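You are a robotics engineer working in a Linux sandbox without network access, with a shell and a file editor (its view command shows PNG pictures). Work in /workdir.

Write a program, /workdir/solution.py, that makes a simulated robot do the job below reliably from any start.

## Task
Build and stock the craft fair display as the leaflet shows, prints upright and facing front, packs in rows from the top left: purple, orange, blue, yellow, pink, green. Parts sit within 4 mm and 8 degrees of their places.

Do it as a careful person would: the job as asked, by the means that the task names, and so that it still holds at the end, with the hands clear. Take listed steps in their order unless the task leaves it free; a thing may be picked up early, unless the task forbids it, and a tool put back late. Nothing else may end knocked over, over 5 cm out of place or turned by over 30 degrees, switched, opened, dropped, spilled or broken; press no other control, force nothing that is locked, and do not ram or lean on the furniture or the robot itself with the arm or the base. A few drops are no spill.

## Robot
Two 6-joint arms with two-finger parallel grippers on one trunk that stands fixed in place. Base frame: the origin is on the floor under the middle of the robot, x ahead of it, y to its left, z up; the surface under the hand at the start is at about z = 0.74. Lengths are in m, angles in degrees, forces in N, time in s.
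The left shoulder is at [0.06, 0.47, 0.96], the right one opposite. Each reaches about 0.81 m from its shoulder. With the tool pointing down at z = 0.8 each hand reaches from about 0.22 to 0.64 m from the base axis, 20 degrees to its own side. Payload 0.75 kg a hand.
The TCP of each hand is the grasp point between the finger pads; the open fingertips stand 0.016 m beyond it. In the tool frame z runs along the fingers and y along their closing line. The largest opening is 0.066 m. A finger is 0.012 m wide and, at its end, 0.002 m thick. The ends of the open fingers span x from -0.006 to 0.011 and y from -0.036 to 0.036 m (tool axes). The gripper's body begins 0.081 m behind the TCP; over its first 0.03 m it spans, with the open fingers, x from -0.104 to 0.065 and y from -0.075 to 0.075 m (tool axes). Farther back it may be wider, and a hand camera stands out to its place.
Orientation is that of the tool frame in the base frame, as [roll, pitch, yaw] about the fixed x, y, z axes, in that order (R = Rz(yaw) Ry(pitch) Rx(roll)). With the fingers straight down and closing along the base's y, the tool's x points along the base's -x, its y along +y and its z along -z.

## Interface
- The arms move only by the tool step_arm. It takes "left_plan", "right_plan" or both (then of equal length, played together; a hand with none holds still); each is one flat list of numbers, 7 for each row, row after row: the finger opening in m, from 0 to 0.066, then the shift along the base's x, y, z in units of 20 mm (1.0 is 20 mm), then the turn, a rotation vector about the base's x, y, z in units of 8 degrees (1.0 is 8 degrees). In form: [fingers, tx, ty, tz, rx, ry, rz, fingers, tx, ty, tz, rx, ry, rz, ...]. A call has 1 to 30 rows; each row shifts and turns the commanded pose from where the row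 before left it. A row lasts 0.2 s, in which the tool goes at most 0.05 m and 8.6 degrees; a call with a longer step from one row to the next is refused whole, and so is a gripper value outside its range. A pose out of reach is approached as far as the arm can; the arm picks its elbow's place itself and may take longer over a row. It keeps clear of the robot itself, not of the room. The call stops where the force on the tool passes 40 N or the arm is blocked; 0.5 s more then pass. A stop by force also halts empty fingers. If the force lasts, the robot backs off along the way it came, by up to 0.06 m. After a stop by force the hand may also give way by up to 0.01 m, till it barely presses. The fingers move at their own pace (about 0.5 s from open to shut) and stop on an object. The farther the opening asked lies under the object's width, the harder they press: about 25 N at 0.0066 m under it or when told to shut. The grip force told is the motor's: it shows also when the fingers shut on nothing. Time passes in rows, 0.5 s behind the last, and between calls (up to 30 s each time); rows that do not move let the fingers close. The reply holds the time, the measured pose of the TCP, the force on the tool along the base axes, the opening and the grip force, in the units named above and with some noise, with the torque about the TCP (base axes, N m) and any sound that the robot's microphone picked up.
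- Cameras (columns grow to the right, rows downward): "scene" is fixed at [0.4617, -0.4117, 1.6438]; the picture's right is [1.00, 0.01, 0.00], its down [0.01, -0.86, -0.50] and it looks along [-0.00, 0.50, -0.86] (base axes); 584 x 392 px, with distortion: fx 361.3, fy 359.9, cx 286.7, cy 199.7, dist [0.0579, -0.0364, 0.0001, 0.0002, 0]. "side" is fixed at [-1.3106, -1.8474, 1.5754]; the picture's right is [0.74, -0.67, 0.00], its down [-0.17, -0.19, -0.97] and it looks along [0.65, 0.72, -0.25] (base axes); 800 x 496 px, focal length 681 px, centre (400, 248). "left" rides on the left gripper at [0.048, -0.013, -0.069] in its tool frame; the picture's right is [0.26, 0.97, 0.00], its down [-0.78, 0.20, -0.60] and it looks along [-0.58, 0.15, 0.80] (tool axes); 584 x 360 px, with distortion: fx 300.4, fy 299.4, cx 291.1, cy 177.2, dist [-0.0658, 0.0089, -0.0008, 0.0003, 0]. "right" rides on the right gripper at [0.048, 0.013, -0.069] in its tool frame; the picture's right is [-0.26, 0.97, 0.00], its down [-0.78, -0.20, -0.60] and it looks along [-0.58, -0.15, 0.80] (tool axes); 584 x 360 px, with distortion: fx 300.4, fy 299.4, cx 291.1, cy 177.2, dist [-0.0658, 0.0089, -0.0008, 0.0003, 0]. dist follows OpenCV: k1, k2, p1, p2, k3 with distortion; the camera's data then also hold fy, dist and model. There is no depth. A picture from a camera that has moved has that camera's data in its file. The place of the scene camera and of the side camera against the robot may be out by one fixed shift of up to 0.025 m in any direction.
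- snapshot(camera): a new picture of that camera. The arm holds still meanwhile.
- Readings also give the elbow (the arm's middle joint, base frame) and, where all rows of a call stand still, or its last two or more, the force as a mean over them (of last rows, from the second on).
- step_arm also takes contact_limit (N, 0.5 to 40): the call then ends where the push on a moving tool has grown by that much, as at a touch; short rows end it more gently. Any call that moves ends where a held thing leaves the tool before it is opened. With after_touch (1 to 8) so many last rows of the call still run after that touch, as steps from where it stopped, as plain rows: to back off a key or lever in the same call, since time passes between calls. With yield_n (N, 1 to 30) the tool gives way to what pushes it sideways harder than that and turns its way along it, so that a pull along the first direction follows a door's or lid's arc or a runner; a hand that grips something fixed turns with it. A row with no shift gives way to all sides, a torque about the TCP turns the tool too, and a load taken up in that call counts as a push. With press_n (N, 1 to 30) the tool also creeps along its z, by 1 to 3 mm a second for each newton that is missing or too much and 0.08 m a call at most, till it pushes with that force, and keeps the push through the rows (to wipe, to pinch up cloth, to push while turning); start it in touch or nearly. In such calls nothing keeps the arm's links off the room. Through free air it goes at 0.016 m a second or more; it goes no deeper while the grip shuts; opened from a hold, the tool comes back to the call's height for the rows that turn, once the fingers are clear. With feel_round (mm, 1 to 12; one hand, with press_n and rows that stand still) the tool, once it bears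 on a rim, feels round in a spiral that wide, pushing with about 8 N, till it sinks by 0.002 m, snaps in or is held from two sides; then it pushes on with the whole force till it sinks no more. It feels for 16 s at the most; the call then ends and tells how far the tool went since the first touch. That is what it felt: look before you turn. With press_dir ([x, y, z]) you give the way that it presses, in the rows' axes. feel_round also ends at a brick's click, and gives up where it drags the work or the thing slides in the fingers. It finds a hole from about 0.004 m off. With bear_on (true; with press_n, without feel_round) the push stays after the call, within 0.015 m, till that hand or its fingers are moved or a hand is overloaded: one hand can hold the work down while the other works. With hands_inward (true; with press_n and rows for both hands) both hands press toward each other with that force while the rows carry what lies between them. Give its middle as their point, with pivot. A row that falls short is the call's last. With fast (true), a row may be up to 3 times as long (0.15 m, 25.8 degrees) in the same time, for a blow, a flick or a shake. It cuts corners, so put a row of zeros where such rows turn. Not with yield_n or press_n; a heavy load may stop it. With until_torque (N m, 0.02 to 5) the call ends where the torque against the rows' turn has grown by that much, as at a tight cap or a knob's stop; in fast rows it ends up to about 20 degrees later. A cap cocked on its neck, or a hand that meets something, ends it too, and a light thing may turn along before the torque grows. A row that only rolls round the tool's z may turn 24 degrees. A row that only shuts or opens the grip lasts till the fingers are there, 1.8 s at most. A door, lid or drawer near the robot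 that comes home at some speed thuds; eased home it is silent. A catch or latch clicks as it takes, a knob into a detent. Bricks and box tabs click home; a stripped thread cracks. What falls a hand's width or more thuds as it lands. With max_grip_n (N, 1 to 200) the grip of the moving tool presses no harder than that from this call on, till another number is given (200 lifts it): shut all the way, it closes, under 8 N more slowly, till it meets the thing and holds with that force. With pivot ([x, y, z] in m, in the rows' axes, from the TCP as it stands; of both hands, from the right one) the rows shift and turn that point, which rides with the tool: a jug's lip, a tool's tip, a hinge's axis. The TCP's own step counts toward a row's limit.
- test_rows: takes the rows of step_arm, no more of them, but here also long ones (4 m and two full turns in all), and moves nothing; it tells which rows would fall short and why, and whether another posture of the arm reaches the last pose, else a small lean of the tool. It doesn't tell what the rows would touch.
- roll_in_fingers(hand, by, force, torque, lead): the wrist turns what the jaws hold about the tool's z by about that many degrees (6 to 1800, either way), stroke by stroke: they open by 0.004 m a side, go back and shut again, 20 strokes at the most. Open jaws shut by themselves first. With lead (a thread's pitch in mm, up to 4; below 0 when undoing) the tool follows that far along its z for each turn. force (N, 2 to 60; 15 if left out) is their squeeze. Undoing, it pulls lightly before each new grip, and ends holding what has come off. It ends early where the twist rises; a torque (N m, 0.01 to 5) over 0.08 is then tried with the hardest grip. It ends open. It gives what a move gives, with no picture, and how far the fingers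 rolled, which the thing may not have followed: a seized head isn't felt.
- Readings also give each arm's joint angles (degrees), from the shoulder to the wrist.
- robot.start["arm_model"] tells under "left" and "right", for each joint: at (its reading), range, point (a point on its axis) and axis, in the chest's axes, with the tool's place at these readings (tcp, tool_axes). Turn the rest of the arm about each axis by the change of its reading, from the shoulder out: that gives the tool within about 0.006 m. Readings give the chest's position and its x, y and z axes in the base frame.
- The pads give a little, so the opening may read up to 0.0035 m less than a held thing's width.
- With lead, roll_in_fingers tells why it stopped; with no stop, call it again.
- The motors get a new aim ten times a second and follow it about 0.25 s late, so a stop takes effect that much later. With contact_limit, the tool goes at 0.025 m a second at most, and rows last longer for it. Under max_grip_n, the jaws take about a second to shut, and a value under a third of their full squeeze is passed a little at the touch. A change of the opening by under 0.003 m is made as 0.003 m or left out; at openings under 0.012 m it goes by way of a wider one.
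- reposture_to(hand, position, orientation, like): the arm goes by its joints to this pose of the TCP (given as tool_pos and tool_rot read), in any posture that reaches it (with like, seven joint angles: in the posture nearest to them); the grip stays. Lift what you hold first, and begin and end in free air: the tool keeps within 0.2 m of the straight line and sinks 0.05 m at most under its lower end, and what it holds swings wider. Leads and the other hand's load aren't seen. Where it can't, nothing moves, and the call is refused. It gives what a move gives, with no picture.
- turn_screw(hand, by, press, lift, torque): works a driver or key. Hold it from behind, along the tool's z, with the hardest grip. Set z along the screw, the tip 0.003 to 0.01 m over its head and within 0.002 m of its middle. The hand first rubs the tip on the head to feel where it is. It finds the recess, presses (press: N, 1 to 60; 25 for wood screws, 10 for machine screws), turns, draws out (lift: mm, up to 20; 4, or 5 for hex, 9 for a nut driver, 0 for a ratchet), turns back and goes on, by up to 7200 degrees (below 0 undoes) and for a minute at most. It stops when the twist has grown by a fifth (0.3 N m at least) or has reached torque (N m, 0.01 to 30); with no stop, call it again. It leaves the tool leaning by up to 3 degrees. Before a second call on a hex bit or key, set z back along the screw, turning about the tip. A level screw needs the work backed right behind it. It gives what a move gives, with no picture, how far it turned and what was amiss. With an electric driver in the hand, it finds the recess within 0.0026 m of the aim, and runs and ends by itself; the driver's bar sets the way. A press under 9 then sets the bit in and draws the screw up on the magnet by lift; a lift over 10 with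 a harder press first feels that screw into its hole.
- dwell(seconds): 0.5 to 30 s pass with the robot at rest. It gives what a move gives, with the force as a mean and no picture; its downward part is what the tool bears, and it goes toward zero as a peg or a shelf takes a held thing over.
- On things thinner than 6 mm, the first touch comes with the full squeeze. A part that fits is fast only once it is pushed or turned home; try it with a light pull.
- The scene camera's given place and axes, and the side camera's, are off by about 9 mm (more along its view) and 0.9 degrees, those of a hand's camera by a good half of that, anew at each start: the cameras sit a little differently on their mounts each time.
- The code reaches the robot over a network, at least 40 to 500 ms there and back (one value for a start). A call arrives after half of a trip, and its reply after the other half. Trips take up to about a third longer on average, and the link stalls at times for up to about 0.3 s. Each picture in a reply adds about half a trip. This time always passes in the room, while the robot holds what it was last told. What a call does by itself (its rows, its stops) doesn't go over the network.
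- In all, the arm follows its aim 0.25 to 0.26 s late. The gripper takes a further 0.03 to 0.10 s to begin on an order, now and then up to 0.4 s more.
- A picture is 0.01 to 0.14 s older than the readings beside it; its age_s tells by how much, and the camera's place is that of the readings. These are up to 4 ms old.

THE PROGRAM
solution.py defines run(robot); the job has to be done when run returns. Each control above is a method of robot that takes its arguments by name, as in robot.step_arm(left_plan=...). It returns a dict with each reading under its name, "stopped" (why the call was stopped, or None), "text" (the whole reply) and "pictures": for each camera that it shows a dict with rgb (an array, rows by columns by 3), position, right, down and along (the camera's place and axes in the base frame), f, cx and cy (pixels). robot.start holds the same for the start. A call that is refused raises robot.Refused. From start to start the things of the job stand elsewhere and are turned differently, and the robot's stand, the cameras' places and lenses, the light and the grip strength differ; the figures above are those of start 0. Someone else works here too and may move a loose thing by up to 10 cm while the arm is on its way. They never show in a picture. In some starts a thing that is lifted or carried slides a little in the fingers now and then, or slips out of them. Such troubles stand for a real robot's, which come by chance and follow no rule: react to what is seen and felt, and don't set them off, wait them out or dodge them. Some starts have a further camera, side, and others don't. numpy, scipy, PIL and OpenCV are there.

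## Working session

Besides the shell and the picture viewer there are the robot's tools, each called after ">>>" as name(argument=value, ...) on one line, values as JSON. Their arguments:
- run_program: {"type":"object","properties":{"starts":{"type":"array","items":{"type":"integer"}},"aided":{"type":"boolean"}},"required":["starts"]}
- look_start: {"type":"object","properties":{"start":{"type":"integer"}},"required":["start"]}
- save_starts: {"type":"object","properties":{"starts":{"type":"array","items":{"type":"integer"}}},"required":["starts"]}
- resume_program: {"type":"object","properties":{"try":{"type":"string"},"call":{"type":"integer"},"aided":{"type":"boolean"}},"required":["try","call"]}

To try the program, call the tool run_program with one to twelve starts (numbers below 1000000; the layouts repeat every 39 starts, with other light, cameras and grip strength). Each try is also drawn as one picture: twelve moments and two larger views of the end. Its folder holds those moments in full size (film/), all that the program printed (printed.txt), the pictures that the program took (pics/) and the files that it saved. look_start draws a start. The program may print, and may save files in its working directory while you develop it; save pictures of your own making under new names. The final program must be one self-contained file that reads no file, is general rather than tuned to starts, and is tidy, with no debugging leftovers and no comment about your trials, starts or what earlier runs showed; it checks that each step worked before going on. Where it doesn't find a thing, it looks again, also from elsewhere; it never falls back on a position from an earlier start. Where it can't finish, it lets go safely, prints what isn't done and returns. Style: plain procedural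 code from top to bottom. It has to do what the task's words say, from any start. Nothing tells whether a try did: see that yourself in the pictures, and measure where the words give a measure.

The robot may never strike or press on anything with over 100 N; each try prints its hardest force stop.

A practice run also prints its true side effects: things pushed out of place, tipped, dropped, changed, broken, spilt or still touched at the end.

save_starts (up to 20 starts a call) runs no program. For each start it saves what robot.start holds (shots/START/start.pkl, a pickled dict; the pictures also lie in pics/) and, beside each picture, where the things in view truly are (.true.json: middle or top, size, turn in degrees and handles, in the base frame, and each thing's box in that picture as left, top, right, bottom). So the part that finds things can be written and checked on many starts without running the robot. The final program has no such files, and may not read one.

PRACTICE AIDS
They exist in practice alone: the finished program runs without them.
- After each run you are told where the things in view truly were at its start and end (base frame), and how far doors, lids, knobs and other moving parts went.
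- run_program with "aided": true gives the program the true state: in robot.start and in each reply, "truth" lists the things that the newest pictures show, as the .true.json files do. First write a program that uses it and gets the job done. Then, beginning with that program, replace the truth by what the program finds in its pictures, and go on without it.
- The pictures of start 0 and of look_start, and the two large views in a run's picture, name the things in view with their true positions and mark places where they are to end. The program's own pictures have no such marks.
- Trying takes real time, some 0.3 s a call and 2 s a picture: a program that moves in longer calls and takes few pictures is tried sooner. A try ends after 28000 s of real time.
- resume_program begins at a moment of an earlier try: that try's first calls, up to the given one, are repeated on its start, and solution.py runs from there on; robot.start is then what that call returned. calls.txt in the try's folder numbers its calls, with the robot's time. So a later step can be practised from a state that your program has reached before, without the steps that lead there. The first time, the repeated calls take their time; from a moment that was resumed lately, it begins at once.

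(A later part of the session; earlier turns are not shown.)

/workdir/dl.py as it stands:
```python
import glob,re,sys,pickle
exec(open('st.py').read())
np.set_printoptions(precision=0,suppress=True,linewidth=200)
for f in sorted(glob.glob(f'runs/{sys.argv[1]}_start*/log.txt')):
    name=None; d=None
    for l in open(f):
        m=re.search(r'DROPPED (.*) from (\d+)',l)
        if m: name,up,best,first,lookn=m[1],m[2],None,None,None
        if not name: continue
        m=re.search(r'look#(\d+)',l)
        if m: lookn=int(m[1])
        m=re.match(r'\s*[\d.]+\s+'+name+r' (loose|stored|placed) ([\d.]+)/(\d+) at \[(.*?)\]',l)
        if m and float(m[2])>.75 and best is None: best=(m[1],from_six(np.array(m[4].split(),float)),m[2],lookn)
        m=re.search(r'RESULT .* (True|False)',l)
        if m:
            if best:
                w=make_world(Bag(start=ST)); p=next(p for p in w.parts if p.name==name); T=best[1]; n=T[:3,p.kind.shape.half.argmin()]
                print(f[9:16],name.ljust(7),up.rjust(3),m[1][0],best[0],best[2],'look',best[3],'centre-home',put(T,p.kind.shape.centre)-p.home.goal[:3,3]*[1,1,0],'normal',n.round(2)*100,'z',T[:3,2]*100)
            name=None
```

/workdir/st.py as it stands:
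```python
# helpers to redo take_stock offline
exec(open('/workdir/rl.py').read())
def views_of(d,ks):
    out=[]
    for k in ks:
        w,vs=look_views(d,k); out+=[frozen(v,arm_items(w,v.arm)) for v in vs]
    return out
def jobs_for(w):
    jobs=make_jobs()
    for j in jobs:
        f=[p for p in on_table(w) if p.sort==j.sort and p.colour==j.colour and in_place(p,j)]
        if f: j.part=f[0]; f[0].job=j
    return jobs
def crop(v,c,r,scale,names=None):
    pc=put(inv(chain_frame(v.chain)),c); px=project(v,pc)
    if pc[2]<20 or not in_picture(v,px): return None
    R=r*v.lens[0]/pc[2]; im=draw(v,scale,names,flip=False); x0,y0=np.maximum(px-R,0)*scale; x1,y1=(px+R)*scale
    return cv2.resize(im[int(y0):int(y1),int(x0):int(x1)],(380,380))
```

```bash
cd /workdir && cat src/90_run.py
```

```text
# ---------------------------------------------------------------- the job

MOST_STEPS, MOST_SETBACKS = 80, 7


def make_part(world, kind, name, pose=None):
    part = Bag(kind=world.kinds[kind], sort=kind, name=name, state='missing', node=node(np.eye(4)), job=None, colour=None,
               home=None, seen=False, ways=np.zeros(1))
    part.chain = [part.node]
    if pose is not None:
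        set_down(part, pose, 'stored')
        part.home = Bag(goal=pose, state='stored', rests_on=[])
    return part


def set_down(part, pose, state):
    part.node, part.state = node(pose), state
    part.chain = [part.node]


def make_world(robot):
    world = Bag(robot=robot, fixtures=fixture_shapes(), kinds=part_kinds(), effort=0, base=node(np.eye(4)),
                room=room_shapes(), stand=block((-300, 190), (-600, 600), (600, 838), DARK),
                arms=[make_arm(robot.start, 'left', -1), make_arm(robot.start, 'right', 1)])
    world.parts = [make_part(world, 'side', f'side {k + 1}', frame(p)) for k, p in enumerate(RACKS)]
    world.parts += [make_part(world, 'pack', f'pack {k + 1}', frame(p)) for k, p in enumerate(PACK_HOLDERS)]
    world.parts += [make_part(world, 'shelf', f'shelf {k + 1}') for k in range(3)]
    world.parts += [make_part(world, 'sign', 'sign', frame(SIGN_HOLDER)), make_part(world, 'spray', 'spray'),
                    make_part(world, 'tag', 'tag', frame(TAG_HOLDER))]
    return world


def make_jobs():
    """The leaflet's steps, in its order."""
    def job(name, sort, goal, rests_on=(), colour=None):
        return Bag(name=name, sort=sort, goal=goal, rests_on=list(rests_on), colour=colour, state='placed', part=None,
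                   askew=False, setbacks=0)

    sides = [job(f'{name} side', 'side', frame((0, y, 3))) for name, y in zip(('left', 'right'), SIDE_SLOTS)]
    shelves = [job(f'{name} shelf', 'shelf', frame((x, 0, z - NOTCH_DEPTH)), sides)
               for name, (x, z) in zip(('bottom', 'middle', 'top'), STEPS)]
    packs = []
    for k, colour in enumerate(PACK_HUES):
        shelf = shelves[2 - k // 2]
        slot = shelf.goal @ frame((0, 40 - 80 * (k % 2), SHELF_HEIGHT - PACK_DEPTH))
        packs.append(job(f'{colour} pack', 'pack', slot, [shelf], colour))
    return [*sides, *shelves, job('sign', 'sign', frame(SIGN_SLOT), sides), *packs,
            job('tester spray', 'spray', frame(POCKET, turn(Z, -90))), job('price tag', 'tag', frame(TAG_SLOT))]


def plan_held(world, arm, job, ends):
    """How the held part gets to its goal: straight from this hand, with its way round, or by a handover."""
    part, grip = arm.part, held_grip(arm)
    costs = [station_costs(arm, part.kind, grip, job.goal @ spin(2, t), part.kind.depth + HOVER, standing(world))[0][0]
             for t in part.kind.turns]
    limit = min(min(costs), 90)
    plan = Bag(taken=None, way=part.kind.turns[np.argmin(costs)]) if min(costs) < 90 else None
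    for twice in (False, True):
        if limit > ends[arm.name].cost.min() + 3 * HANDOVER_COST * (1 + twice) or plan is None:
            found = plan_from(world, part, arm, grip, np.zeros(1), arm.q[None], ends, limit, twice)
            if found:
                plan, limit = found, found.cost
    if plan is None:
        raise Setback(f'no way to bring the {part.name} to its place')
    return plan


def holder(world):
    return next((arm for arm in world.arms if arm.part), None)


def ends_of(world, part, job):
    return ends_for(world, part, job.goal, part.kind.depth + HOVER, standing(world, part))


def bring(world, job, ends):
    """Bring the held part to the job's goal, from hand to hand if need be."""
    for _ in range(4):
        plan = plan_held(world, holder(world), job, ends)
        if not plan.taken:
            return put_in(world, holder(world), job, plan.way)
        hand_over(world, plan)
    raise Setback('no grip reaches the place')


def put_back(world, jobs):
    """Put the held part into its holder, or upright on a free spot of the mat, or at worst down as it is held."""
    part = holder(world).part
    place = part.home or resting_place(world, jobs, part)
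    try:
        bring(world, place, ends_of(world, part, place))
    except Setback:
        arm = holder(world)
        if not arm:
            raise
        get_clear(world)
        spots = free_spots(world, jobs, part, (tool_at(arm, PARKED) @ in_hand(arm))[:3, :3])
        pose = min(spots, key=lambda T: station_costs(arm, part.kind, held_grip(arm), T, HOVER, standing(world))[0][0])
        put_in(world, arm, Bag(goal=pose, state='loose', rests_on=[]), 0)


def surroundings_at(world, jobs, part):
    """What will stand on the table when the part's turn comes at the latest."""
    earlier = jobs[:max(k for k, job in enumerate(jobs) if job.sort == part.sort)]
    staying = [p for p in on_table(world) if p is not part and all(p.sort != job.sort for job in earlier)]
    return fixed(world) + bulks(staying) + [(world.kinds[job.sort].bulk, job.goal) for job in earlier]


def off_the_mat(part):
    """Whether the part leans or lies on something."""
    T = pose_of(part)
    return np.abs(T[2, :3]).max() < 0.99 or put(T, part.kind.cloud.bundles)[..., 2].min() > 5


def in_the_way(world, jobs, part):
    """Whether the part lies where the display is to stand, or would be shut in by it."""
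    pose, room = pose_of(part), np.full(1, 20.0)
    close_in(room, part.kind.cloud, pose[None], [(world.kinds[job.sort].bulk, job.goal) for job in jobs if not job.part])
    return room[0] < 20 or ease(world, part, pose, surroundings_at(world, jobs, part)) > ease(world, part, pose, standing(world, part)) + 12


def free_spots(world, jobs, part, R):
    """Poses on the mat at which the part, turned by R, is clear of the rest and of the display, the best first."""
    rng, count = np.random.default_rng(world.effort), 400
    points = part.kind.cloud.bundles.reshape(-1, 3) @ R.T
    middles = rng.uniform([-165, -410, 0], [20, 410, 0], (count, 3))
    poses = frame(middles - [*(R @ part.kind.shape.centre)[:2], points[:, 2].min()], R)
    room = np.minimum(480 - np.abs(middles[:, 1]) - np.ptp(points[:, 1]) / 2, 75)
    close_in(room, part.kind.cloud, poses, standing(world, part)[2:] + [(world.kinds[job.sort].bulk, job.goal) for job in jobs])
    order = np.argsort(np.abs(middles[:, 1] - pose_of(part)[1, 3]) / 30 + 30 * (np.abs(middles[:, 1]) < 180) - room)
    return [poses[k] for k in order[:20] if room[k] > 15 or k == order[0]]


def resting_place(world, jobs, part):
    """A place on the mat where the part can stand till it is needed."""
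    spots, later = free_spots(world, jobs, part, turn(Z, -90 * (part.sort == 'spray'))), surroundings_at(world, jobs, part)
    return Bag(goal=next((T for T in spots[:10] if ease(world, part, T, later) < 8), spots[0]), state='loose', rests_on=[])


def carry(world, plan, place, ends):
    pick_up(world, plan)
    if plan.taken:
        hand_over(world, plan)
    bring(world, place, ends)


def clear_the_way(world, jobs, job):
    """Move a loose part to a free spot if the job would shut it in. Tells whether one was moved."""
    for part in on_table(world):
        if part.state == 'loose' and not part.home and part.sort != job.sort and in_the_way(world, jobs, part):
            place = resting_place(world, jobs, part)
            ends = ends_of(world, part, place)
            plan = plan_pick(world, [part], ends, 60)
            if plan:
                carry(world, plan, place, ends)
                return True
    return False


def do_job(world, jobs, job):
    def suits(part):
        return part.sort == job.sort and part.colour == job.colour and not part.job

    if holder(world) and (not suits(holder(world).part) or job.setbacks % 4 == 3):
        put_back(world, jobs)
        return take_stock(world, jobs)
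    if holder(world):
        part = holder(world).part
        bring(world, job, ends_of(world, part, job))
    elif job.setbacks < 3 and clear_the_way(world, jobs, job):
        return
    else:
        parts = [p for p in on_table(world) if suits(p)]
        if not parts or (job.setbacks < 3 and any(suits(p) for p in lost_parts(world))):
            raise Setback('the part is not found')
        strays = [p for p in parts if p.state != 'stored' and len(parts) > 1]
        urgent = [p for p in strays if p.home or off_the_mat(p)] or [p for p in strays if in_the_way(world, jobs, p)]
        ends = ends_of(world, (urgent or parts)[0], job)
        plan = plan_pick(world, urgent, ends) or plan_pick(world, parts, ends)
        if plan is None:
            plan = plan_slide(world, parts[job.setbacks % len(parts)]) if job.setbacks else None
            if plan:
                slide(world, plan)
            raise Setback(f'the {plan.part.name} had to be slid to where it can be taken' if plan else 'no way to take the part')
        part = plan.part
        carry(world, plan, job, ends)
    job.part, job.askew, part.job = part, False, job


def overview(world, views, times, reach=0, tries=30):
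    """Add views from above till each spot of the mat, and as far as reach around it, is in so many of them."""
    spots = cells((-205 - reach / 5, 160 + reach * 0.7), (-450 - reach, 460 + reach), 28)
    spots[..., 2] = ground_under(world, spots) + 20
    for _ in range(5):
        survey(world, views)
        short = (np.full(spots.shape[:2], times) - sum(laid_out(view, spots)[1] for view in views)).clip(0)
        short *= np.all([distance_to(shape, put(inv(T), spots)) > 12 for shape, T in standing(world)[3:]], 0)
        arms = []
        for arm in world.arms:
            points = np.repeat(spots.reshape(-1, 3), (short * (spots[..., 1] * arm.side < 0)).ravel(), 0)
            other, world.effort = other_arm(world, arm), world.effort + 1
            if len(points) > 5 * times or (tries > 100 and len(arm.fixes) < 3):
                points = points if len(points) else spots.reshape(-1, 3)
                q = find_view(world, arm, points[::1 + len(points) // 200], 330, 450, swept_by(other, other.plan[-1:]), (50, 90), 3)
                if q is not None:
                    go_empty(world, arm, q, WIDE_OPEN)
                    arms.append(arm)
        if not arms:
            break
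        move(world)
        for arm in arms:
            m = look(world, [arm], tries=tries)
            views += m.views if m else []
    return views


def has_bearings(world):
    return all(len(arm.fixes) >= 2 for arm in world.arms)


def get_bearings(world):
    """Learn how the cameras sit and where the arms stand at the board. Gives views of the whole table."""
    scenes = [scene_view(world, world.robot.start['pictures']['scene'])]
    calibrate_cameras(world)
    for attempt in range(4):
        scenes.append(scene_view(world, world.robot.snapshot(camera='scene')['pictures']['scene']))
        if find_board(world, scenes):
            views = overview(world, [], 2, tries=400)
            if has_bearings(world):
                return views
        for arm in world.arms:
            follow(arm, [arm.q, PARKED - [25, 15 + 8 * attempt, 0, 0, 0, 0]])
        move(world)
    raise Setback('the board is not found')


def follow_base(world, jobs, views):
    """If the base has been pushed, take the places and the parts in it along."""
    was = world.base.T
    furnish(world, views)
    doubt(world.base, [4, 4, 0.01, 0.01, 0.01, 1.5])
    m = fit(views, [world.base], {'base'}, 100)
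    shift, ends = world.base.T @ inv(was), np.outer([-170, 170], Y)
    if share_found(m, ['base'])[0] < 0.7 or length(put(shift, ends) - ends).max() < 1:
        world.base.T = was
        return
    for job in jobs:
        job.goal = shift @ job.goal
    for part in world.parts:
        if part.state == 'placed':
            set_down(part, shift @ pose_of(part), 'placed')


def review(world, jobs, views):
    """Check the parts on the table against the views, and which of the jobs are done."""
    for part in on_table(world):
        was, state = pose_of(part), part.state
        doubt_part(part)
        furnish(world, views)
        m = seek(views, part, [], set(), [0.25, 1, 3], 0.86 if state == 'loose' else 0.62)
        shift = length(put(pose_of(part), part.kind.cloud.bundles) - put(was, part.kind.cloud.bundles)).max()
        if not sees(m, part) or (state != 'loose' and shift < 3):
            set_down(part, was, 'missing' if refutes(m, part) else state)
        part.seen = True
    for job in reversed(jobs):
        fitting = [p for p in on_table(world) if p.sort == job.sort and p.colour == job.colour and in_place(p, job)]
        laden = job.part and any(j.part and any(job is under for under in j.rests_on) for j in jobs)
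        job.part, job.askew = fitting[0] if fitting else job.part if laden else None, not fitting
        if job.part:
            set_down(job.part, way_round(job.part, job.goal), 'placed')
    for part in world.parts:
        part.job = next((job for job in jobs if job.part is part), None)


def tell_colours(world, views):
    packs = [p for p in on_table(world) if p.sort == 'pack' and p.state != 'placed']
    taken = [p.colour for p in world.parts if p.sort == 'pack' and p.state in ('placed', 'held')]
    survey(world, views)
    votes = np.array([colour_votes(views, p) for p in packs]).reshape(-1, len(PACK_HUES))
    for i, j in zip(*linear_sum_assignment(votes - 9 * np.isin(list(PACK_HUES), taken), maximize=True)):
        packs[i].colour = list(PACK_HUES)[j]


def look_round(world, views, part):
    """Add near views, from all sides, of the spot where the part was last."""
    spot = frame(put(pose_of(part), part.kind.shape.centre) * [1, 1, 0])
    points, unknown = put(spot, grid((-80, 0, 80), (-80, 0, 80), (20, 70))), (block((-130, 130), (-130, 130), (0, 100), MIXED), spot)
    for arm in world.arms:
        other = other_arm(world, arm)
        travel(world, other, PARKED)
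        for slope, heading in [((25, 50), (-126, -45)), ((25, 50), (-30, 30)), ((25, 50), (45, 126)), ((60, 90), (-126, 126))]:
            q = find_view(world, arm, points, 230, 360, swept_by(other, [PARKED]) + [unknown], slope, 3, heading)
            if q is not None:
                go_empty(world, arm, q, WIDE_OPEN)
                move(world)
                m = look(world, [arm])
                views += m.views if m else []
        move(world)
    survey(world, views)


def lost_parts(world):
    return [p for p in world.parts if p.state == 'missing' and p.seen]


def find_parts(world, jobs, views, parts, visited):
    """Search for the missing parts. One that was seen before is looked for in the slots first,
    and then from near by, unless that spot is among the visited ones."""
    survey(world, views)
    for part in parts:
        if part.seen:
            find_in_slots(world, views, jobs, part)
        if part.seen and part.state == 'missing' and all(length(pose_of(part)[:2, 3] - spot) > 80 for spot in visited):
            visited.append(pose_of(part)[:2, 3])
            look_round(world, views, part)
            find_in_slots(world, views, jobs, part)
        if part.state == 'missing':
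            find_anywhere(world, views, part)


def take_stock(world, jobs, views=None):
    """Look over the whole table, and from further places for as long as a part is missing."""
    views, visited = views or overview(world, [], 1), []
    follow_base(world, jobs, views)
    find_parts(world, jobs, views, lost_parts(world), visited)
    for times in (2, 3, None):
        review(world, jobs, views)
        find_parts(world, jobs, views, [p for p in world.parts if p.state == 'missing'], visited)
        tell_colours(world, views)
        if times is None or all(p.state != 'missing' for p in world.parts):
            return review(world, jobs, views)
        overview(world, views, times, 100)


def build(world, jobs):
    """Work through the jobs. At first, after each setback and at the end, look over the whole table."""
    stale = True
    for _ in range(MOST_STEPS):
        job = next((job for job in jobs if not job.part), None)
        if job and job.setbacks >= MOST_SETBACKS + stale:
            return
        try:
            if stale or job is None:
                get_clear(world)
                if not holder(world):
                    take_stock(world, jobs, None if has_bearings(world) else get_bearings(world))
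                stale = False
                if all(job.part for job in jobs):
                    return
            else:
                world.effort = job.setbacks
                do_job(world, jobs, job)
        except Setback as setback:
            print(f'{job.name if job else "last check"}: {setback}')
            stale, world.effort = True, world.effort + 1
            if job:
                job.setbacks += 1


def withdraw(world, jobs):
    """Put down what is still held, and take the hands clear of the table."""
    for world.effort in range(3):
        try:
            get_clear(world)
            if holder(world):
                put_back(world, jobs)
            for arm in world.arms:
                travel(world, arm, PARKED)
            return move(world)
        except Setback as setback:
            print(f'withdrawing: {setback}')


def run(robot):
    world, jobs = make_world(robot), make_jobs()
    build(world, jobs)
    withdraw(world, jobs)
    undone = [job.name for job in jobs if not job.part or job.askew]
    print('Not done: ' + ', '.join(undone) if undone else 'The display is built and stocked.')
```

```bash
cd /workdir && cat src/30_kit.py && cat rl.py && cat g9.py
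```

```text
# ---------------------------------------------------------------- the hand and the arm's links, as shapes

PAD, FINGERTIP = np.array([3.8, 0, 9.0]), np.array([3.8, 0, 16.2])
WIDE_OPEN = 66


@lru_cache(None)
def finger_shape(side):
    """A finger at zero opening, in the tool's frame."""
    mirror = np.array([1, side, 1])
    a, b, c, d = np.array([(-1.24, .14, 16.2), (8.79, .14, 16.2), (8.79, 1.85, 16.2), (-1.24, 1.85, 16.2)]) * mirror
    e, f, g, h = np.array([(-19.6, 5.1, -36), (18.96, 5.1, -36), (19.26, 24.3, -36), (-17, 24.3, -36)]) * mirror
    inner, outer, near, far = np.array([(0, -1, -.08), (0, 1, .33), (1, 0, .25), (-1, 0, .33)]) * mirror
    solids = [np.array([a, b, c, d, e, f, g, h]),
              np.vstack([[e, f, g, h], corners((-23, 27), (6, 27), (-48, -59)) * mirror]),
              corners((-19, 18), (7, 27), (-59, -75)) * mirror]
    edges = [edge(a, b, inner, Z), edge(a, e, inner, far), edge(c, g, near, outer), edge(b, f, inner, near)]
    return make_shape(solids, edges, DARK)


@lru_cache(None)
def palm_shape(side):
    wrist = [(x, y, z) for x, y in turn(Z, np.arange(8) * 45.0)[:, :2, 0] * 40 for z in (-138, -225)]
    mount = [(x, y, z) for y in (-24, 24) for x, z in [(-100, -99), (-62, -112), (-72, -138), (-112, -120)]]
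    return make_shape([corners((-18, 20), (-74, 74), (-73, -102)), corners((-40, 20), (-17, 17), (-96, -140)),
                       corners((18, 66), (2 * side, 25 * side), (-68, -93)), np.array(mount),
                       corners((-75, -30), (-16, 16), (-114, -140)), np.array(wrist)], [], DARK)


@lru_cache(None)
def palm_skin(side):
    return skin(palm_shape(side).solids, 9)


@lru_cache(None)
def hand_shape(side, opening):
    solids = [s + Y * k * opening / 2 for k in (-1, 1) for s in finger_shape(k).solids]
    shape = make_shape(solids + palm_shape(side).solids, [], DARK)
    shape.cloud = make_cloud(np.vstack([skin(solids, 5), palm_skin(side)]))
    return shape


@lru_cache(None)
def link_shapes():
    upper = make_shape([corners((-30, 30), (-40, 40), (0, 320)), corners((-30, 90), (-40, 40), (265, 335))], [], DARK)
    fore = make_shape([corners((-32, 32), (-36, 36), (-30, 325))], [], DARK)
    for shape in (upper, fore):
        shape.cloud = make_cloud(skin(shape.solids, 22))
    return upper, fore


@lru_cache(None)
def shoulder_shape():
    return make_shape([np.vstack([circle(55, z, 12) for z in (-122, 40)])], [], DARK)


# ---------------------------------------------------------------- the kit
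# The board's frame lies on the mat under the middle of the base: x to the back, y to the left, z up.
# A part's frame lies at the middle of its lower end, with the board's axes when the part is in its place.

STEPS = [(-48, 26), (-10, 50), (28, 74)]
SIDE_SLOTS = [85, -85]
SIGN_SLOT, TAG_SLOT, POCKET = (60, 0, 128), (-48, 141, 2), (-42.2, -141.8, 3.8)
RACKS = [(15, -205, 3), (15, -253, 3)]
SIGN_HOLDER, TAG_HOLDER = (85, 310, 2), (-130, 130, 2)
PACK_HOLDERS = [(x, y, 2) for x in (-115, -20, 75) for y in (-315, -393)]
SHELF_HEIGHT, NOTCH_DEPTH, PACK_DEPTH, HOLDER_DEPTH = 22, 5, 14, 12
PRINTED = ('sign', 'pack', 'tag')
PACK_HUES = {'purple': 272, 'orange': 22, 'blue': 208, 'yellow': 48, 'pink': 335, 'green': 140}


def fixture_shapes():
    """What stands fast on the table, by name."""
    slots = [e for y in SIDE_SLOTS for e in slot_edges((-45.5, 45.5), around(y, 3.5), 14, 1.5)]
    slots += slot_edges(around(TAG_SLOT[0], 2), around(TAG_SLOT[1], 23.5), 14, 1.5)
    slots += slot_edges(around(POCKET[0], 18.2), around(POCKET[1], 18.2), 14, 1.5)
    mat = [(-190, 130), (-435, 435), (-8, -0.4)]
    shapes = {'table': make_shape([corners((-236, 500), (-565, 573), (-40, -8))], [], LIGHT),
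              'mat': make_shape([corners(*mat)], [e for e in box_edges(*mat) if min(e[2], e[5]) > -4], DARK),
              'base': block((-76, 76), (-170, 170), (0, 14), WOODEN, slots)}
    holders = [(p, 72, 14, 13.8) for p in RACKS] + [(p, 11, 37, 13.8) for p in PACK_HOLDERS]
    holders += [(SIGN_HOLDER, 11, 117, 15.7), (TAG_HOLDER, 10.5, 29.5, 13.8)]
    for k, (p, x, y, top) in enumerate(holders):
        shapes[f'holder {k}'] = block(around(p[0], x), around(p[1], y), (0, top), WOODEN)
    return shapes


def room_shapes():
    """What stands round the mat and must not be touched: the wall, the chest, the basket, the leaflet and the shirts."""
    slope = [(x, y, z) for y in (-600, 600) for x, z in [(238, -8), (238, 40), (385, 280), (385, 900), (600, 900), (600, -8)]]
    solids = [corners((-900, 600), (592, 700), (-100, 900)), corners((20, 600), (-1500, -570), (-700, 165)),
              corners((220, 430), (320, 570), (-8, 115)), np.array(slope, float)]
    return [make_shape([solid], [], LIGHT) for solid in solids]


def side_shape():
    outline = [(-70, 11), (-45, 11), (-45, 0), (45, 0), (45, 11), (71, 11), (71, 161), (64.5, 161), (62.5, 159),
               (62.5, 137), (57.5, 137), (57.5, 159), (55.5, 161), (49.2, 161)]
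    pieces = [[(-45, 0), (45, 0), (45, 11), (-45, 11)], [(-70, 11), (71, 11), (71, 23), (-70, 23)],
              [(38.6, 71), (71, 71), (71, 137), (45.9, 137), (38.6, 85)],
              [(45.9, 137), (57.5, 137), (57.5, 161), (49.2, 161)], [(62.5, 137), (71, 137), (71, 161), (62.5, 161)]]
    for k, (x, z) in reversed(list(enumerate(STEPS))):
        z, front = z - 3, x - 24 if k else -70
        lip = [(x - 10.6, z), (x - 10.6, z + 8), (x - 12.6, z + 10), (front, z + 10)]
        outline += [(x + 10.6, z + 14), (x + 10.6, z)] + lip
        pieces.append(lip + [(front - 1.7 * (k > 0), z)])
        if k:
            pieces.append([(x - 27.4, z - 24), (71, z - 24), (71, z), (x - 25.7, z), (x - 27.4, z - 10)])
    solids = [np.array([(x, y, z) for x, z in piece for y in (-3, 3)], float) for piece in pieces]
    return make_shape(solids, prism_edges(outline, 1, -3, 3), WOODEN)


def notched_bar(half, height, depth, tone, more=()):
    """A shelf or the sign: it spans both sides, with a notch for each."""
    notch = [(-5.6, 0), (-3.8, 1.8), (-3.8, depth), (3.8, depth), (3.8, 1.8), (5.6, 0)]
    outline = [(-110, 0)] + [(c + y, z) for c in (-85, 85) for y, z in notch] + [(110, 0), (110, height), (-110, height)]
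    solids = [corners((-half, half), (-110, 110), (depth, height))]
    solids += [corners((-half, half), y, (0, depth)) for y in [(-110, -88.8), (-81.2, 81.2), (88.8, 110)]]
    return make_shape(solids, prism_edges(outline, 0, -half, half) + list(more), tone)


def spray_shape():
    """A square bottle with round corners, a collar, a cap, and a ring on its +x side."""
    def square(inset, z, count=24):
        return circle(7.5 - inset, z, count) + 9.3 * np.sign(circle(1, 0, count))

    rings = [[circle(1), square(1.8, 0), square(0, 1.4), square(0, 59.5), square(3, 61)],
             [circle(1, 66), circle(12, 66), circle(12, 79.5), circle(10.6, 79.5)],
             [circle(10.6, 80.5), circle(10.6, 100.8), circle(9.4, 102), circle(1, 102)],
             put(frame((22, 0, 77)) @ spin(1, -np.arange(0, 361, 22.5)), circle(1.05, 0, 8) + 9 * X)]
    edges = [e for row in rings for e in round_edges(row)]
    edges += [edge(a, b, a + b - 132 * Z, a + b - 132 * Z, Z, rule=4, runs_on=9)
              for a, b in zip(circle(12, 66), np.roll(circle(12, 66), 1, 0))]
    solids = [np.vstack(row) for row in [(square(0, 0.5, 8), square(0, 59.5, 8), circle(9, 65, 8)),
                                         (circle(12, 66, 12), circle(12, 79.5, 12)), (circle(10.6, 79.5, 12), circle(10.6, 101.5, 12))]]
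    shape = make_shape(solids, edges, MIXED)
    shape.bulk = make_shape(solids + [corners((11, 32.2), (-1.5, 1.5), (66.5, 87.5))], [], MIXED)
    return shape


def grid(x, y, z):
    return corners(*(np.atleast_1d(v) for v in (x, y, z)))


def make_grips(bulk, pinches, sink=0):
    """pinches: for each way of taking the part, the closing axis, the width, the points and a surcharge.
    With sink, the points lie off its faces, and the fingertips go on by so much, down to what it lies on."""
    frames, widths, costs = [], [], []
    for axis, width, points, surcharge in pinches:
        reference = Z if abs(axis[2]) < 0.5 else X
        ways = turn(axis, np.arange(0, 360, 15.0)) @ reference
        for y in (axis, -axis):
            R = np.stack([np.cross(y, ways), np.broadcast_to(y, ways.shape), ways], -1)
            frames.append((frame(points[:, None], R) @ frame(-PAD)).reshape(-1, 4, 4))
            widths += [width] * len(frames[-1])
            costs += [surcharge] * len(frames[-1])
    frames, widths = np.concatenate(frames), np.array(widths)
    aloof = distance_to(bulk, put(frames, FINGERTIP)) * bool(sink)
    room, costs = np.where(aloof < 4.5, 8.0, 0), np.array(costs) + 4 * (aloof > 3.5)
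    for side, back in itertools.product((-1, 1), (0, 20)):
        close_in(room, make_cloud(palm_skin(side)), drawn_back(frames, back), [(bulk, np.eye(4))])
    for width, back in itertools.product(np.unique(widths), (0, 12, 24)):
        spare = np.where(widths == width, 2.0, -1)
        close_in(spare, hand_shape(1, opening_for(width)).cloud, drawn_back(frames, back), [(bulk, np.eye(4))])
        room[(widths == width) & (spare < 2 - 1.5 * bool(sink))] = 0
    keep = room >= 8
    return Bag(T=frames[keep], width=widths[keep], cost=costs[keep], lean=np.eye(4), sink=sink)


def make_kind(shape, pinches, seat, gates, rests, turns=(0,), lookalikes=np.eye(4)[None], by_rim=(), leans=(), clarity=1):
    """seat: the points that go into its slot; gates: the heights over its place at which it may catch on a rim;
    rests: the ways in which it can lie on the table, in groups, the likelier first; turns: its equal ways round;
    lookalikes: the turns about its middle that leave its outline nearly the same; by_rim: pinches for when it lies flat;
    leans: angles about its length from which the closing fingers roll it straight;
    clarity: how much of its outline shows, beside that of a thing that isn't see-through."""
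    def about_middle(T):
        return frame(shape.centre) @ T @ frame(-shape.centre)

    bulk = getattr(shape, 'bulk', shape)
    grips = make_grips(bulk, pinches)
    shifts = [Bag(**dict(vars(grips), cost=grips.cost + abs(a / 10) ** 3, lean=about_middle(spin(1, a)))) for a in leans]
    if by_rim:
        out = np.outer([-1, 1], shape.half == shape.half.min()) * (shape.half.min() + length(FINGERTIP - PAD) + 2)
        shifts.append(make_grips(bulk, [(axis, width, (points[:, None] + out).reshape(-1, 3), surcharge)
                                        for axis, width, points, surcharge in by_rim], 2 * shape.half.min() + 3))
    return Bag(shape=shape, bulk=bulk, cloud=make_cloud(skin(bulk.solids, 6)), seat=np.array(seat, float), gates=gates,
               depth=gates[0], rests=rests, turns=turns, lookalikes=about_middle(lookalikes), grips=grips,
               makeshifts=shifts, clarity=clarity)


def opening_for(width):
    return int(min(width + 12, WIDE_OPEN))


def part_kinds():
    def band(x, y, low, high):
        return print_edges(x, np.array([(-y, low), (-y, high), (y, high), (y, low)]), 0)

    side = side_shape()
    panel = print_edges(-2, circle(7.7, 0, 16) + np.sign(circle(1, 0, 16)) * [15.4, 5, 0] + 30.15 * Y, 3)
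    discs = [e for y in (-19.1, -6.35, 6.35, 19.1) for e in print_edges(-2, circle(4.8, 0, 12) + [y, 9.5, 0], 0.7)]
    faces = grid(np.arange(-62, 70, 12.0), 0, np.r_[19, 30:160:12.0])
    faces = faces[(distance_to(side, faces[:, None] + turn(Y, np.arange(8) * 45.0) @ X * 6.5) < 1e-3).all(1)]
    square_grips = [(axis, 34, grid(0, 0, (14, 26, 38, 50)) + aside * np.cross(axis, Z) - abs(aside) * Z, abs(aside) / 4)
                    for axis in (X, Y) for aside in (-6, 0, 6)]
    round_grips = [(axis, 21, grid(0, 0, 93), 2) for axis in turn(Z, np.arange(0, 180, 15.0)) @ X]
    slots = [e for y in (-40, 40) for e in slot_edges((-2.8, 2.8), around(y, 31), SHELF_HEIGHT, 1.5)]
    span, unslotted, notches = np.r_[-100, -75:76:12.5, 100], (-100, -75, 0, 75, 100), [(0, -85, 0), (0, 85, 0)]
    flat, upright, quarters = [spin(1, 90), spin(1, -90)], [np.eye(4)], [0, 90, 180, 270]
    card_ways = np.vstack([spin(0, quarters), spin(2, 180) @ spin(0, quarters)])
    return {
        'side': make_kind(side, [(Y, 6, faces, 0)], [(-45, 0, 0), (45, 0, 0)], [11], [[spin(0, 90), spin(0, -90)]],
                          by_rim=[(Z, 47, grid(-10, 0, 23.5), 0), (Z, 57, grid(-28, 0, 28.5), 2), (X, 32, grid(54.8, 0, 79), 3),
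                                  (Z, 22, grid(-65, 0, 22), 5), (X, 28, grid(57, 0, 112), 5), (X, 26, grid(58, 0, 131), 7)]),
        'shelf': make_kind(notched_bar(10, SHELF_HEIGHT, NOTCH_DEPTH, LIGHT, slots),
                           [(X, 20, grid(0, span, (11, 15)), 0), (X, 20, grid(0, span[::2], (4, 19)), 3),
                            (Z, 22, grid((-3, 3), unslotted, 11), 1), (Z, 22, grid((-7, 7), unslotted, 11), 3)],
                           notches, [10, NOTCH_DEPTH], [[spin(1, a) for a in (0, 90, 180)]], (0, 180),
                           lookalikes=spin(1, quarters), leans=(-28, -16, 16, 28)),
        'sign': make_kind(notched_bar(2, 64, 12, DARK, band(-2, -84, 34.2, 52.5)), [(X, 4, grid(0, span, (10, 40, 54)), 0)],
                          notches, [36, 12], [flat], lookalikes=card_ways[::4],
                          by_rim=[(Z, 64, grid(0, (-60, -30, 0, 30, 60), 32), 0)]),
        'pack': make_kind(block((-2, 2), (-29.8, 29.8), (0, 62), MIXED, band(-2, 29, 47.7, 60.8) + panel + discs),
                          [(X, 4, grid(0, (-21, -10, 0, 10, 21), (9, 30, 42, 53)), 0),
                           (Y, 60, grid(0, 0, (22, 30, 38, 46, 54)), 1)], [(0, -30, 0), (0, 30, 0)], [PACK_DEPTH], [flat],
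                          lookalikes=card_ways, by_rim=[(Y, 60, grid(0, 0, (16, 31, 46)), 0), (Z, 62, grid(0, (-15, 0, 15), 31), 2)]),
        'tag': make_kind(block((-1.5, 1.5), (-22.5, 22.5), (0, 60), LIGHT, band(-1.5, 21.7, 53.6, 59)),
                         [(X, 3, grid(0, (-13, 0, 13), (9, 30, 40, 51)), 0),
                          (Y, 45, grid(0, 0, (30, 40, 50)), 3)], [(0, -22, 0), (0, 22, 0)], [12], [flat],
                         lookalikes=card_ways[::2], by_rim=[(Y, 45, grid(0, 0, (16, 30, 44)), 0), (Z, 60, grid(0, 0, 30), 2)]),
        'spray': make_kind(spray_shape(), square_grips + round_grips,
                           corners((-14, 14), (-14, 14), (0,)), [10.5], [upright, [spin(1, -90), spin(0, 90), spin(0, -90)]],
                           lookalikes=spin(2, quarters), clarity=0.8),
    }
# helpers for logged runs
exec(open('/workdir/dev.py').read()); exec(src('10','20','30','40','50','60','70','8','90'))
import os
if os.path.exists('/tmp/kinds.pkl') and os.path.getmtime('/tmp/kinds.pkl')>os.path.getmtime('/workdir/src/30_kit.py'): K=pickle.load(open('/tmp/kinds.pkl','rb'))
else: K=part_kinds(); pickle.dump(K,open('/tmp/kinds.pkl','wb'))
part_kinds=lambda:K
ST=pickle.load(open('/workdir/shots/0/start.pkl','rb'))
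def run_dir(r): return sorted(glob.glob(f'/workdir/runs/{r}*'))[0]
def data(r): return pickle.load(open(run_dir(r)+'/data.pkl','rb'))
def world_at(d,k,when='after'):
    s=pickle.loads(d['looks'][k][when]); w=make_world(Bag(start=ST))
    w.base=node(s.get('base',np.eye(4)))
    for p,sp in zip(w.parts,s['parts']): vars(p).update(sp)
    for a,sa in zip(w.arms,s['arms']): vars(a).update(sa); a.part=next((p for p in w.parts if p.name==sa['part']),None)
    return w
def pic_view(d,i,w):
    n,name,png,lens,q,width=d['pics'][i]; arm=w.arms[name=='right']
    v=Bag(rgb=cv2.imdecode(png,cv2.IMREAD_COLOR).astype(np.float32),lens=lens,chain=[arm.node,arm.mount],arm=arm,q=q,width=width); v.items=table_items(w)+arm_items(w,arm); return v
def look_views(d,k,when='after'):
    w=world_at(d,k,when); return w,[pic_view(d,i,w) for i in d['looks'][k]['pics']]
if __name__=='__main__' and sys.argv[0].endswith('rl.py'):
    d=data(sys.argv[1]); ims=[];lab=[]
    for k in eval(sys.argv[2]):
        w,vs=look_views(d,k,sys.argv[5] if len(sys.argv)>5 else 'after')
        for v in vs: ims.append(draw(v,float(sys.argv[4]) if len(sys.argv)>4 else 1.3)); lab.append(f'{k} {v.arm.name}')
    montage(ims,int(sys.argv[3]),'/workdir/v/m.png',1,lab)
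exec(open('st.py').read())
def relook(d,k):
    L=d['looks'][k]; w=world_at(d,k,'before'); it=iter(L['pics'])
    global hand_view
    def hv(world,arm):
        v=pic_view(d,next(it),world); take_pose(arm,arm.shoulder@links(arm.side,v.q)[-1]); return Bag(rgb=v.rgb,lens=v.lens,chain=[arm.node,arm.mount],items=[])
    hand_view=hv
    arms=[w.arms[n=='right'] for n in L['arms']]; parts=[next(p for p in w.parts if p.name==n) for n in L['parts']]
    m=look(w,arms,parts)
    for p in parts: print(k,p.name,p.state,'%.2f/%d'%share_found(m,[p.name]),sees(m,p),refutes(m,p),to_six(pose_of(p)).round(1))
if __name__=='__main__':
    d=data('030_start129')
    for k in (29,33,38,42,47): relook(d,k)
    views=views_of(d,range(34,38)); w=world_at(d,33,'before'); w.arms=world_at(d,37).arms; jobs=jobs_for(w)
    review(w,jobs,views); print([(p.name,p.state,to_six(pose_of(p)).round(1)) for p in w.parts if p.sort=='shelf'])
    p=w.parts[8]; survey(w,views); find_anywhere(w,views,p); print(p.state,to_six(pose_of(p)).round(1))
```

```bash
cd /workdir && ls runs/044_start43 runs/044_start43/film | head -40; cat runs/044_start43/printed.txt | head -40; OMP_NUM_THREADS=1 python dl.py 044
```

```text
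runs/044_start43:
calls.txt
data.pkl
film
film.png
log.txt
pics
printed.txt
solution.py

runs/044_start43/film:
00_0s.png
01_62s.png
02_99s.png
03_151s.png
04_224s.png
05_389s.png
06_551s.png
07_773s.png
08_1056s.png
09_1236s.png
10_1453s.png
11_1653s.png
== sign OK setbacks 1 slid 0 98 s placed
yellow pack: the pack 3 needs another grip
yellow pack: no way to take the part
yellow pack: no way to take the part
yellow pack: no way to take the part
yellow pack: no way to take the part
yellow pack: no way to take the part
== pack 3 FAILED setbacks 7 slid 0 240 s loose
price tag: the tag is not seen where it was
price tag: the tag is not seen where it was
price tag: the tag is held another way round
price tag: the tag does not go in
price tag: the tag does not go in
price tag: the tag does not go in
== tag FAILED setbacks 7 slid 2 614 s held
== pack 5 OK setbacks 1 slid 0 178 s placed
== side 2 OK setbacks 1 slid 0 230 s placed
sim 1652 s, real 3480 s, cpu 534 s, from 13:34:29, calls 724, done 0
start40 pack 1   90 T loose 0.95 look 36 centre-home [-7. 21. 44.] normal [-100.    1.    0.] z [  -1. -100.    1.]
start41 pack 2   76 T placed 1.00 look 24 centre-home [ 3.  0. 39.] normal [100.  -1.  -8.] z [ 8. 20. 98.]
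start41 tag      80 T loose 0.99 look 44 centre-home [ 29. -48.   9.] normal [-33.   2. -94.] z [  -9. -100.    1.]
start42 tag      57 T loose 0.96 look 30 centre-home [-8. -1. 44.] normal [100.  -1.   0.] z [  0.   1. 100.]
start43 sign     66 T loose 0.79 look 18 centre-home [-8. -3. 48.] normal [100.   0.  -0.] z [ -0.   0. 100.]
start43 pack 3   54 F loose 0.80 look 47 centre-home [-30.  58.   3.] normal [-23.   5.  97.] z [  -3. -100.    4.]
start43 pack 5   49 T loose 1.00 look 171 centre-home [-33.   6.   9.] normal [-26.  -1.  97.] z [-97.  -0. -26.]
start43 side 2   39 T placed 0.97 look 207 centre-home [ 2. -0. 83.] normal [  0. 100.   0.] z [ -0.   0. 100.]
start44 pack 5   64 T loose 0.94 look 43 centre-home [40. -4.  7.] normal [-32.  -0. -95.] z [ 95.  -1. -32.]
start44 side 2   55 T placed 0.88 look 59 centre-home [ 5. -1. 84.] normal [ -1. 100.  -0.] z [  8.   0. 100.]
start45 sign     66 T loose 0.97 look 18 centre-home [29. -2. 16.] normal [  -8.   -0. -100.] z [100.   3.  -8.]
start45 tag      63 T loose 1.00 look 45 centre-home [-36.  -2.   8.] normal [-30.   1.  95.] z [-95.   2. -30.]
start45 pack 2   75 T loose 0.96 look 68 centre-home [ 7.  4. 45.] normal [100.  -2.  -1.] z [  1.  -1. 100.]
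start45 side 1   99 T placed 0.88 look 93 centre-home [ 1. -0. 83.] normal [  0. 100.   0.] z [  0.  -0. 100.]
start46 pack 2   93 T loose 1.00 look 65 centre-home [-20.  -2.  33.] normal [56. -2. 83.] z [ 83.  -4. -56.]
start46 tag      32 T loose 0.95 look 90 centre-home [12. -1. 37.] normal [ 91.  -0. -41.] z [41.  0. 91.]
start46 pack 3   93 T loose 1.00 look 112 centre-home [46. 10.  2.] normal [  -2.    0. -100.] z [100.   0.  -2.]
start46 side 2   69 T loose 0.76 look 151 centre-home [ 24. -41.  59.] normal [-26.  46.  85.] z [ 41. -74.  53.]
start47 sign     66 T placed 0.92 look 23 centre-home [ 0. -1. 37.] normal [100.  -0.   1.] z [ -1.  -2. 100.]
start47 pack 1   62 T placed 0.85 look 42 centre-home [-3. -0. 33.] normal [100.  -0.   7.] z [ -7.  -1. 100.]
start47 tag      90 T placed 0.84 look 55 centre-home [-2. -0. 32.] normal [100.   1.   3.] z [ -3.   1. 100.]
start48 sign     15 F loose 0.91 look 34 centre-home [ 22. -24.  12.] normal [-43.   1. -90.] z [ 90.  -4. -43.]
start48 tag      43 T loose 0.99 look 95 centre-home [27.  2. 15.] normal [  -1.    0. -100.] z [100.   2.  -1.]
start48 pack 1   96 T loose 0.92 look 121 centre-home [ 3.  1. 39.] normal [100.  -0. -10.] z [ 9. 21. 97.]
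start49 sign     82 T loose 0.92 look 19 centre-home [-35.  -9.  11.] normal [-30.   0.  95.] z [-95.   0. -30.]
start49 tag      76 T loose 1.00 look 56 centre-home [-34. -93.   1.] normal [  0.   0. 100.] z [99. 11. -0.]
start49 side 1   26 T placed 0.78 look 164 centre-home [ 2.  0. 83.] normal [  0. 100.  -0.] z [  0.  -0. 100.]
start50 tag      55 T loose 0.95 look 60 centre-home [-27.  -1.  20.] normal [19.  4. 98.] z [-98.  -3.  19.]
start50 side 2   66 T loose 0.89 look 99 centre-home [ 5. 31. 86.] normal [  5.  91. -41.] z [-4. 41. 91.]
start51 pack 2   38 T loose 1.00 look 26 centre-home [32.  1. 11.] normal [-28.  -0. -96.] z [ 96.  -0. -28.]
start51 tag      90 T loose 0.82 look 48 centre-home [31. -4. 15.] normal [  -0.   -1. -100.] z [100.   3.  -0.]
```

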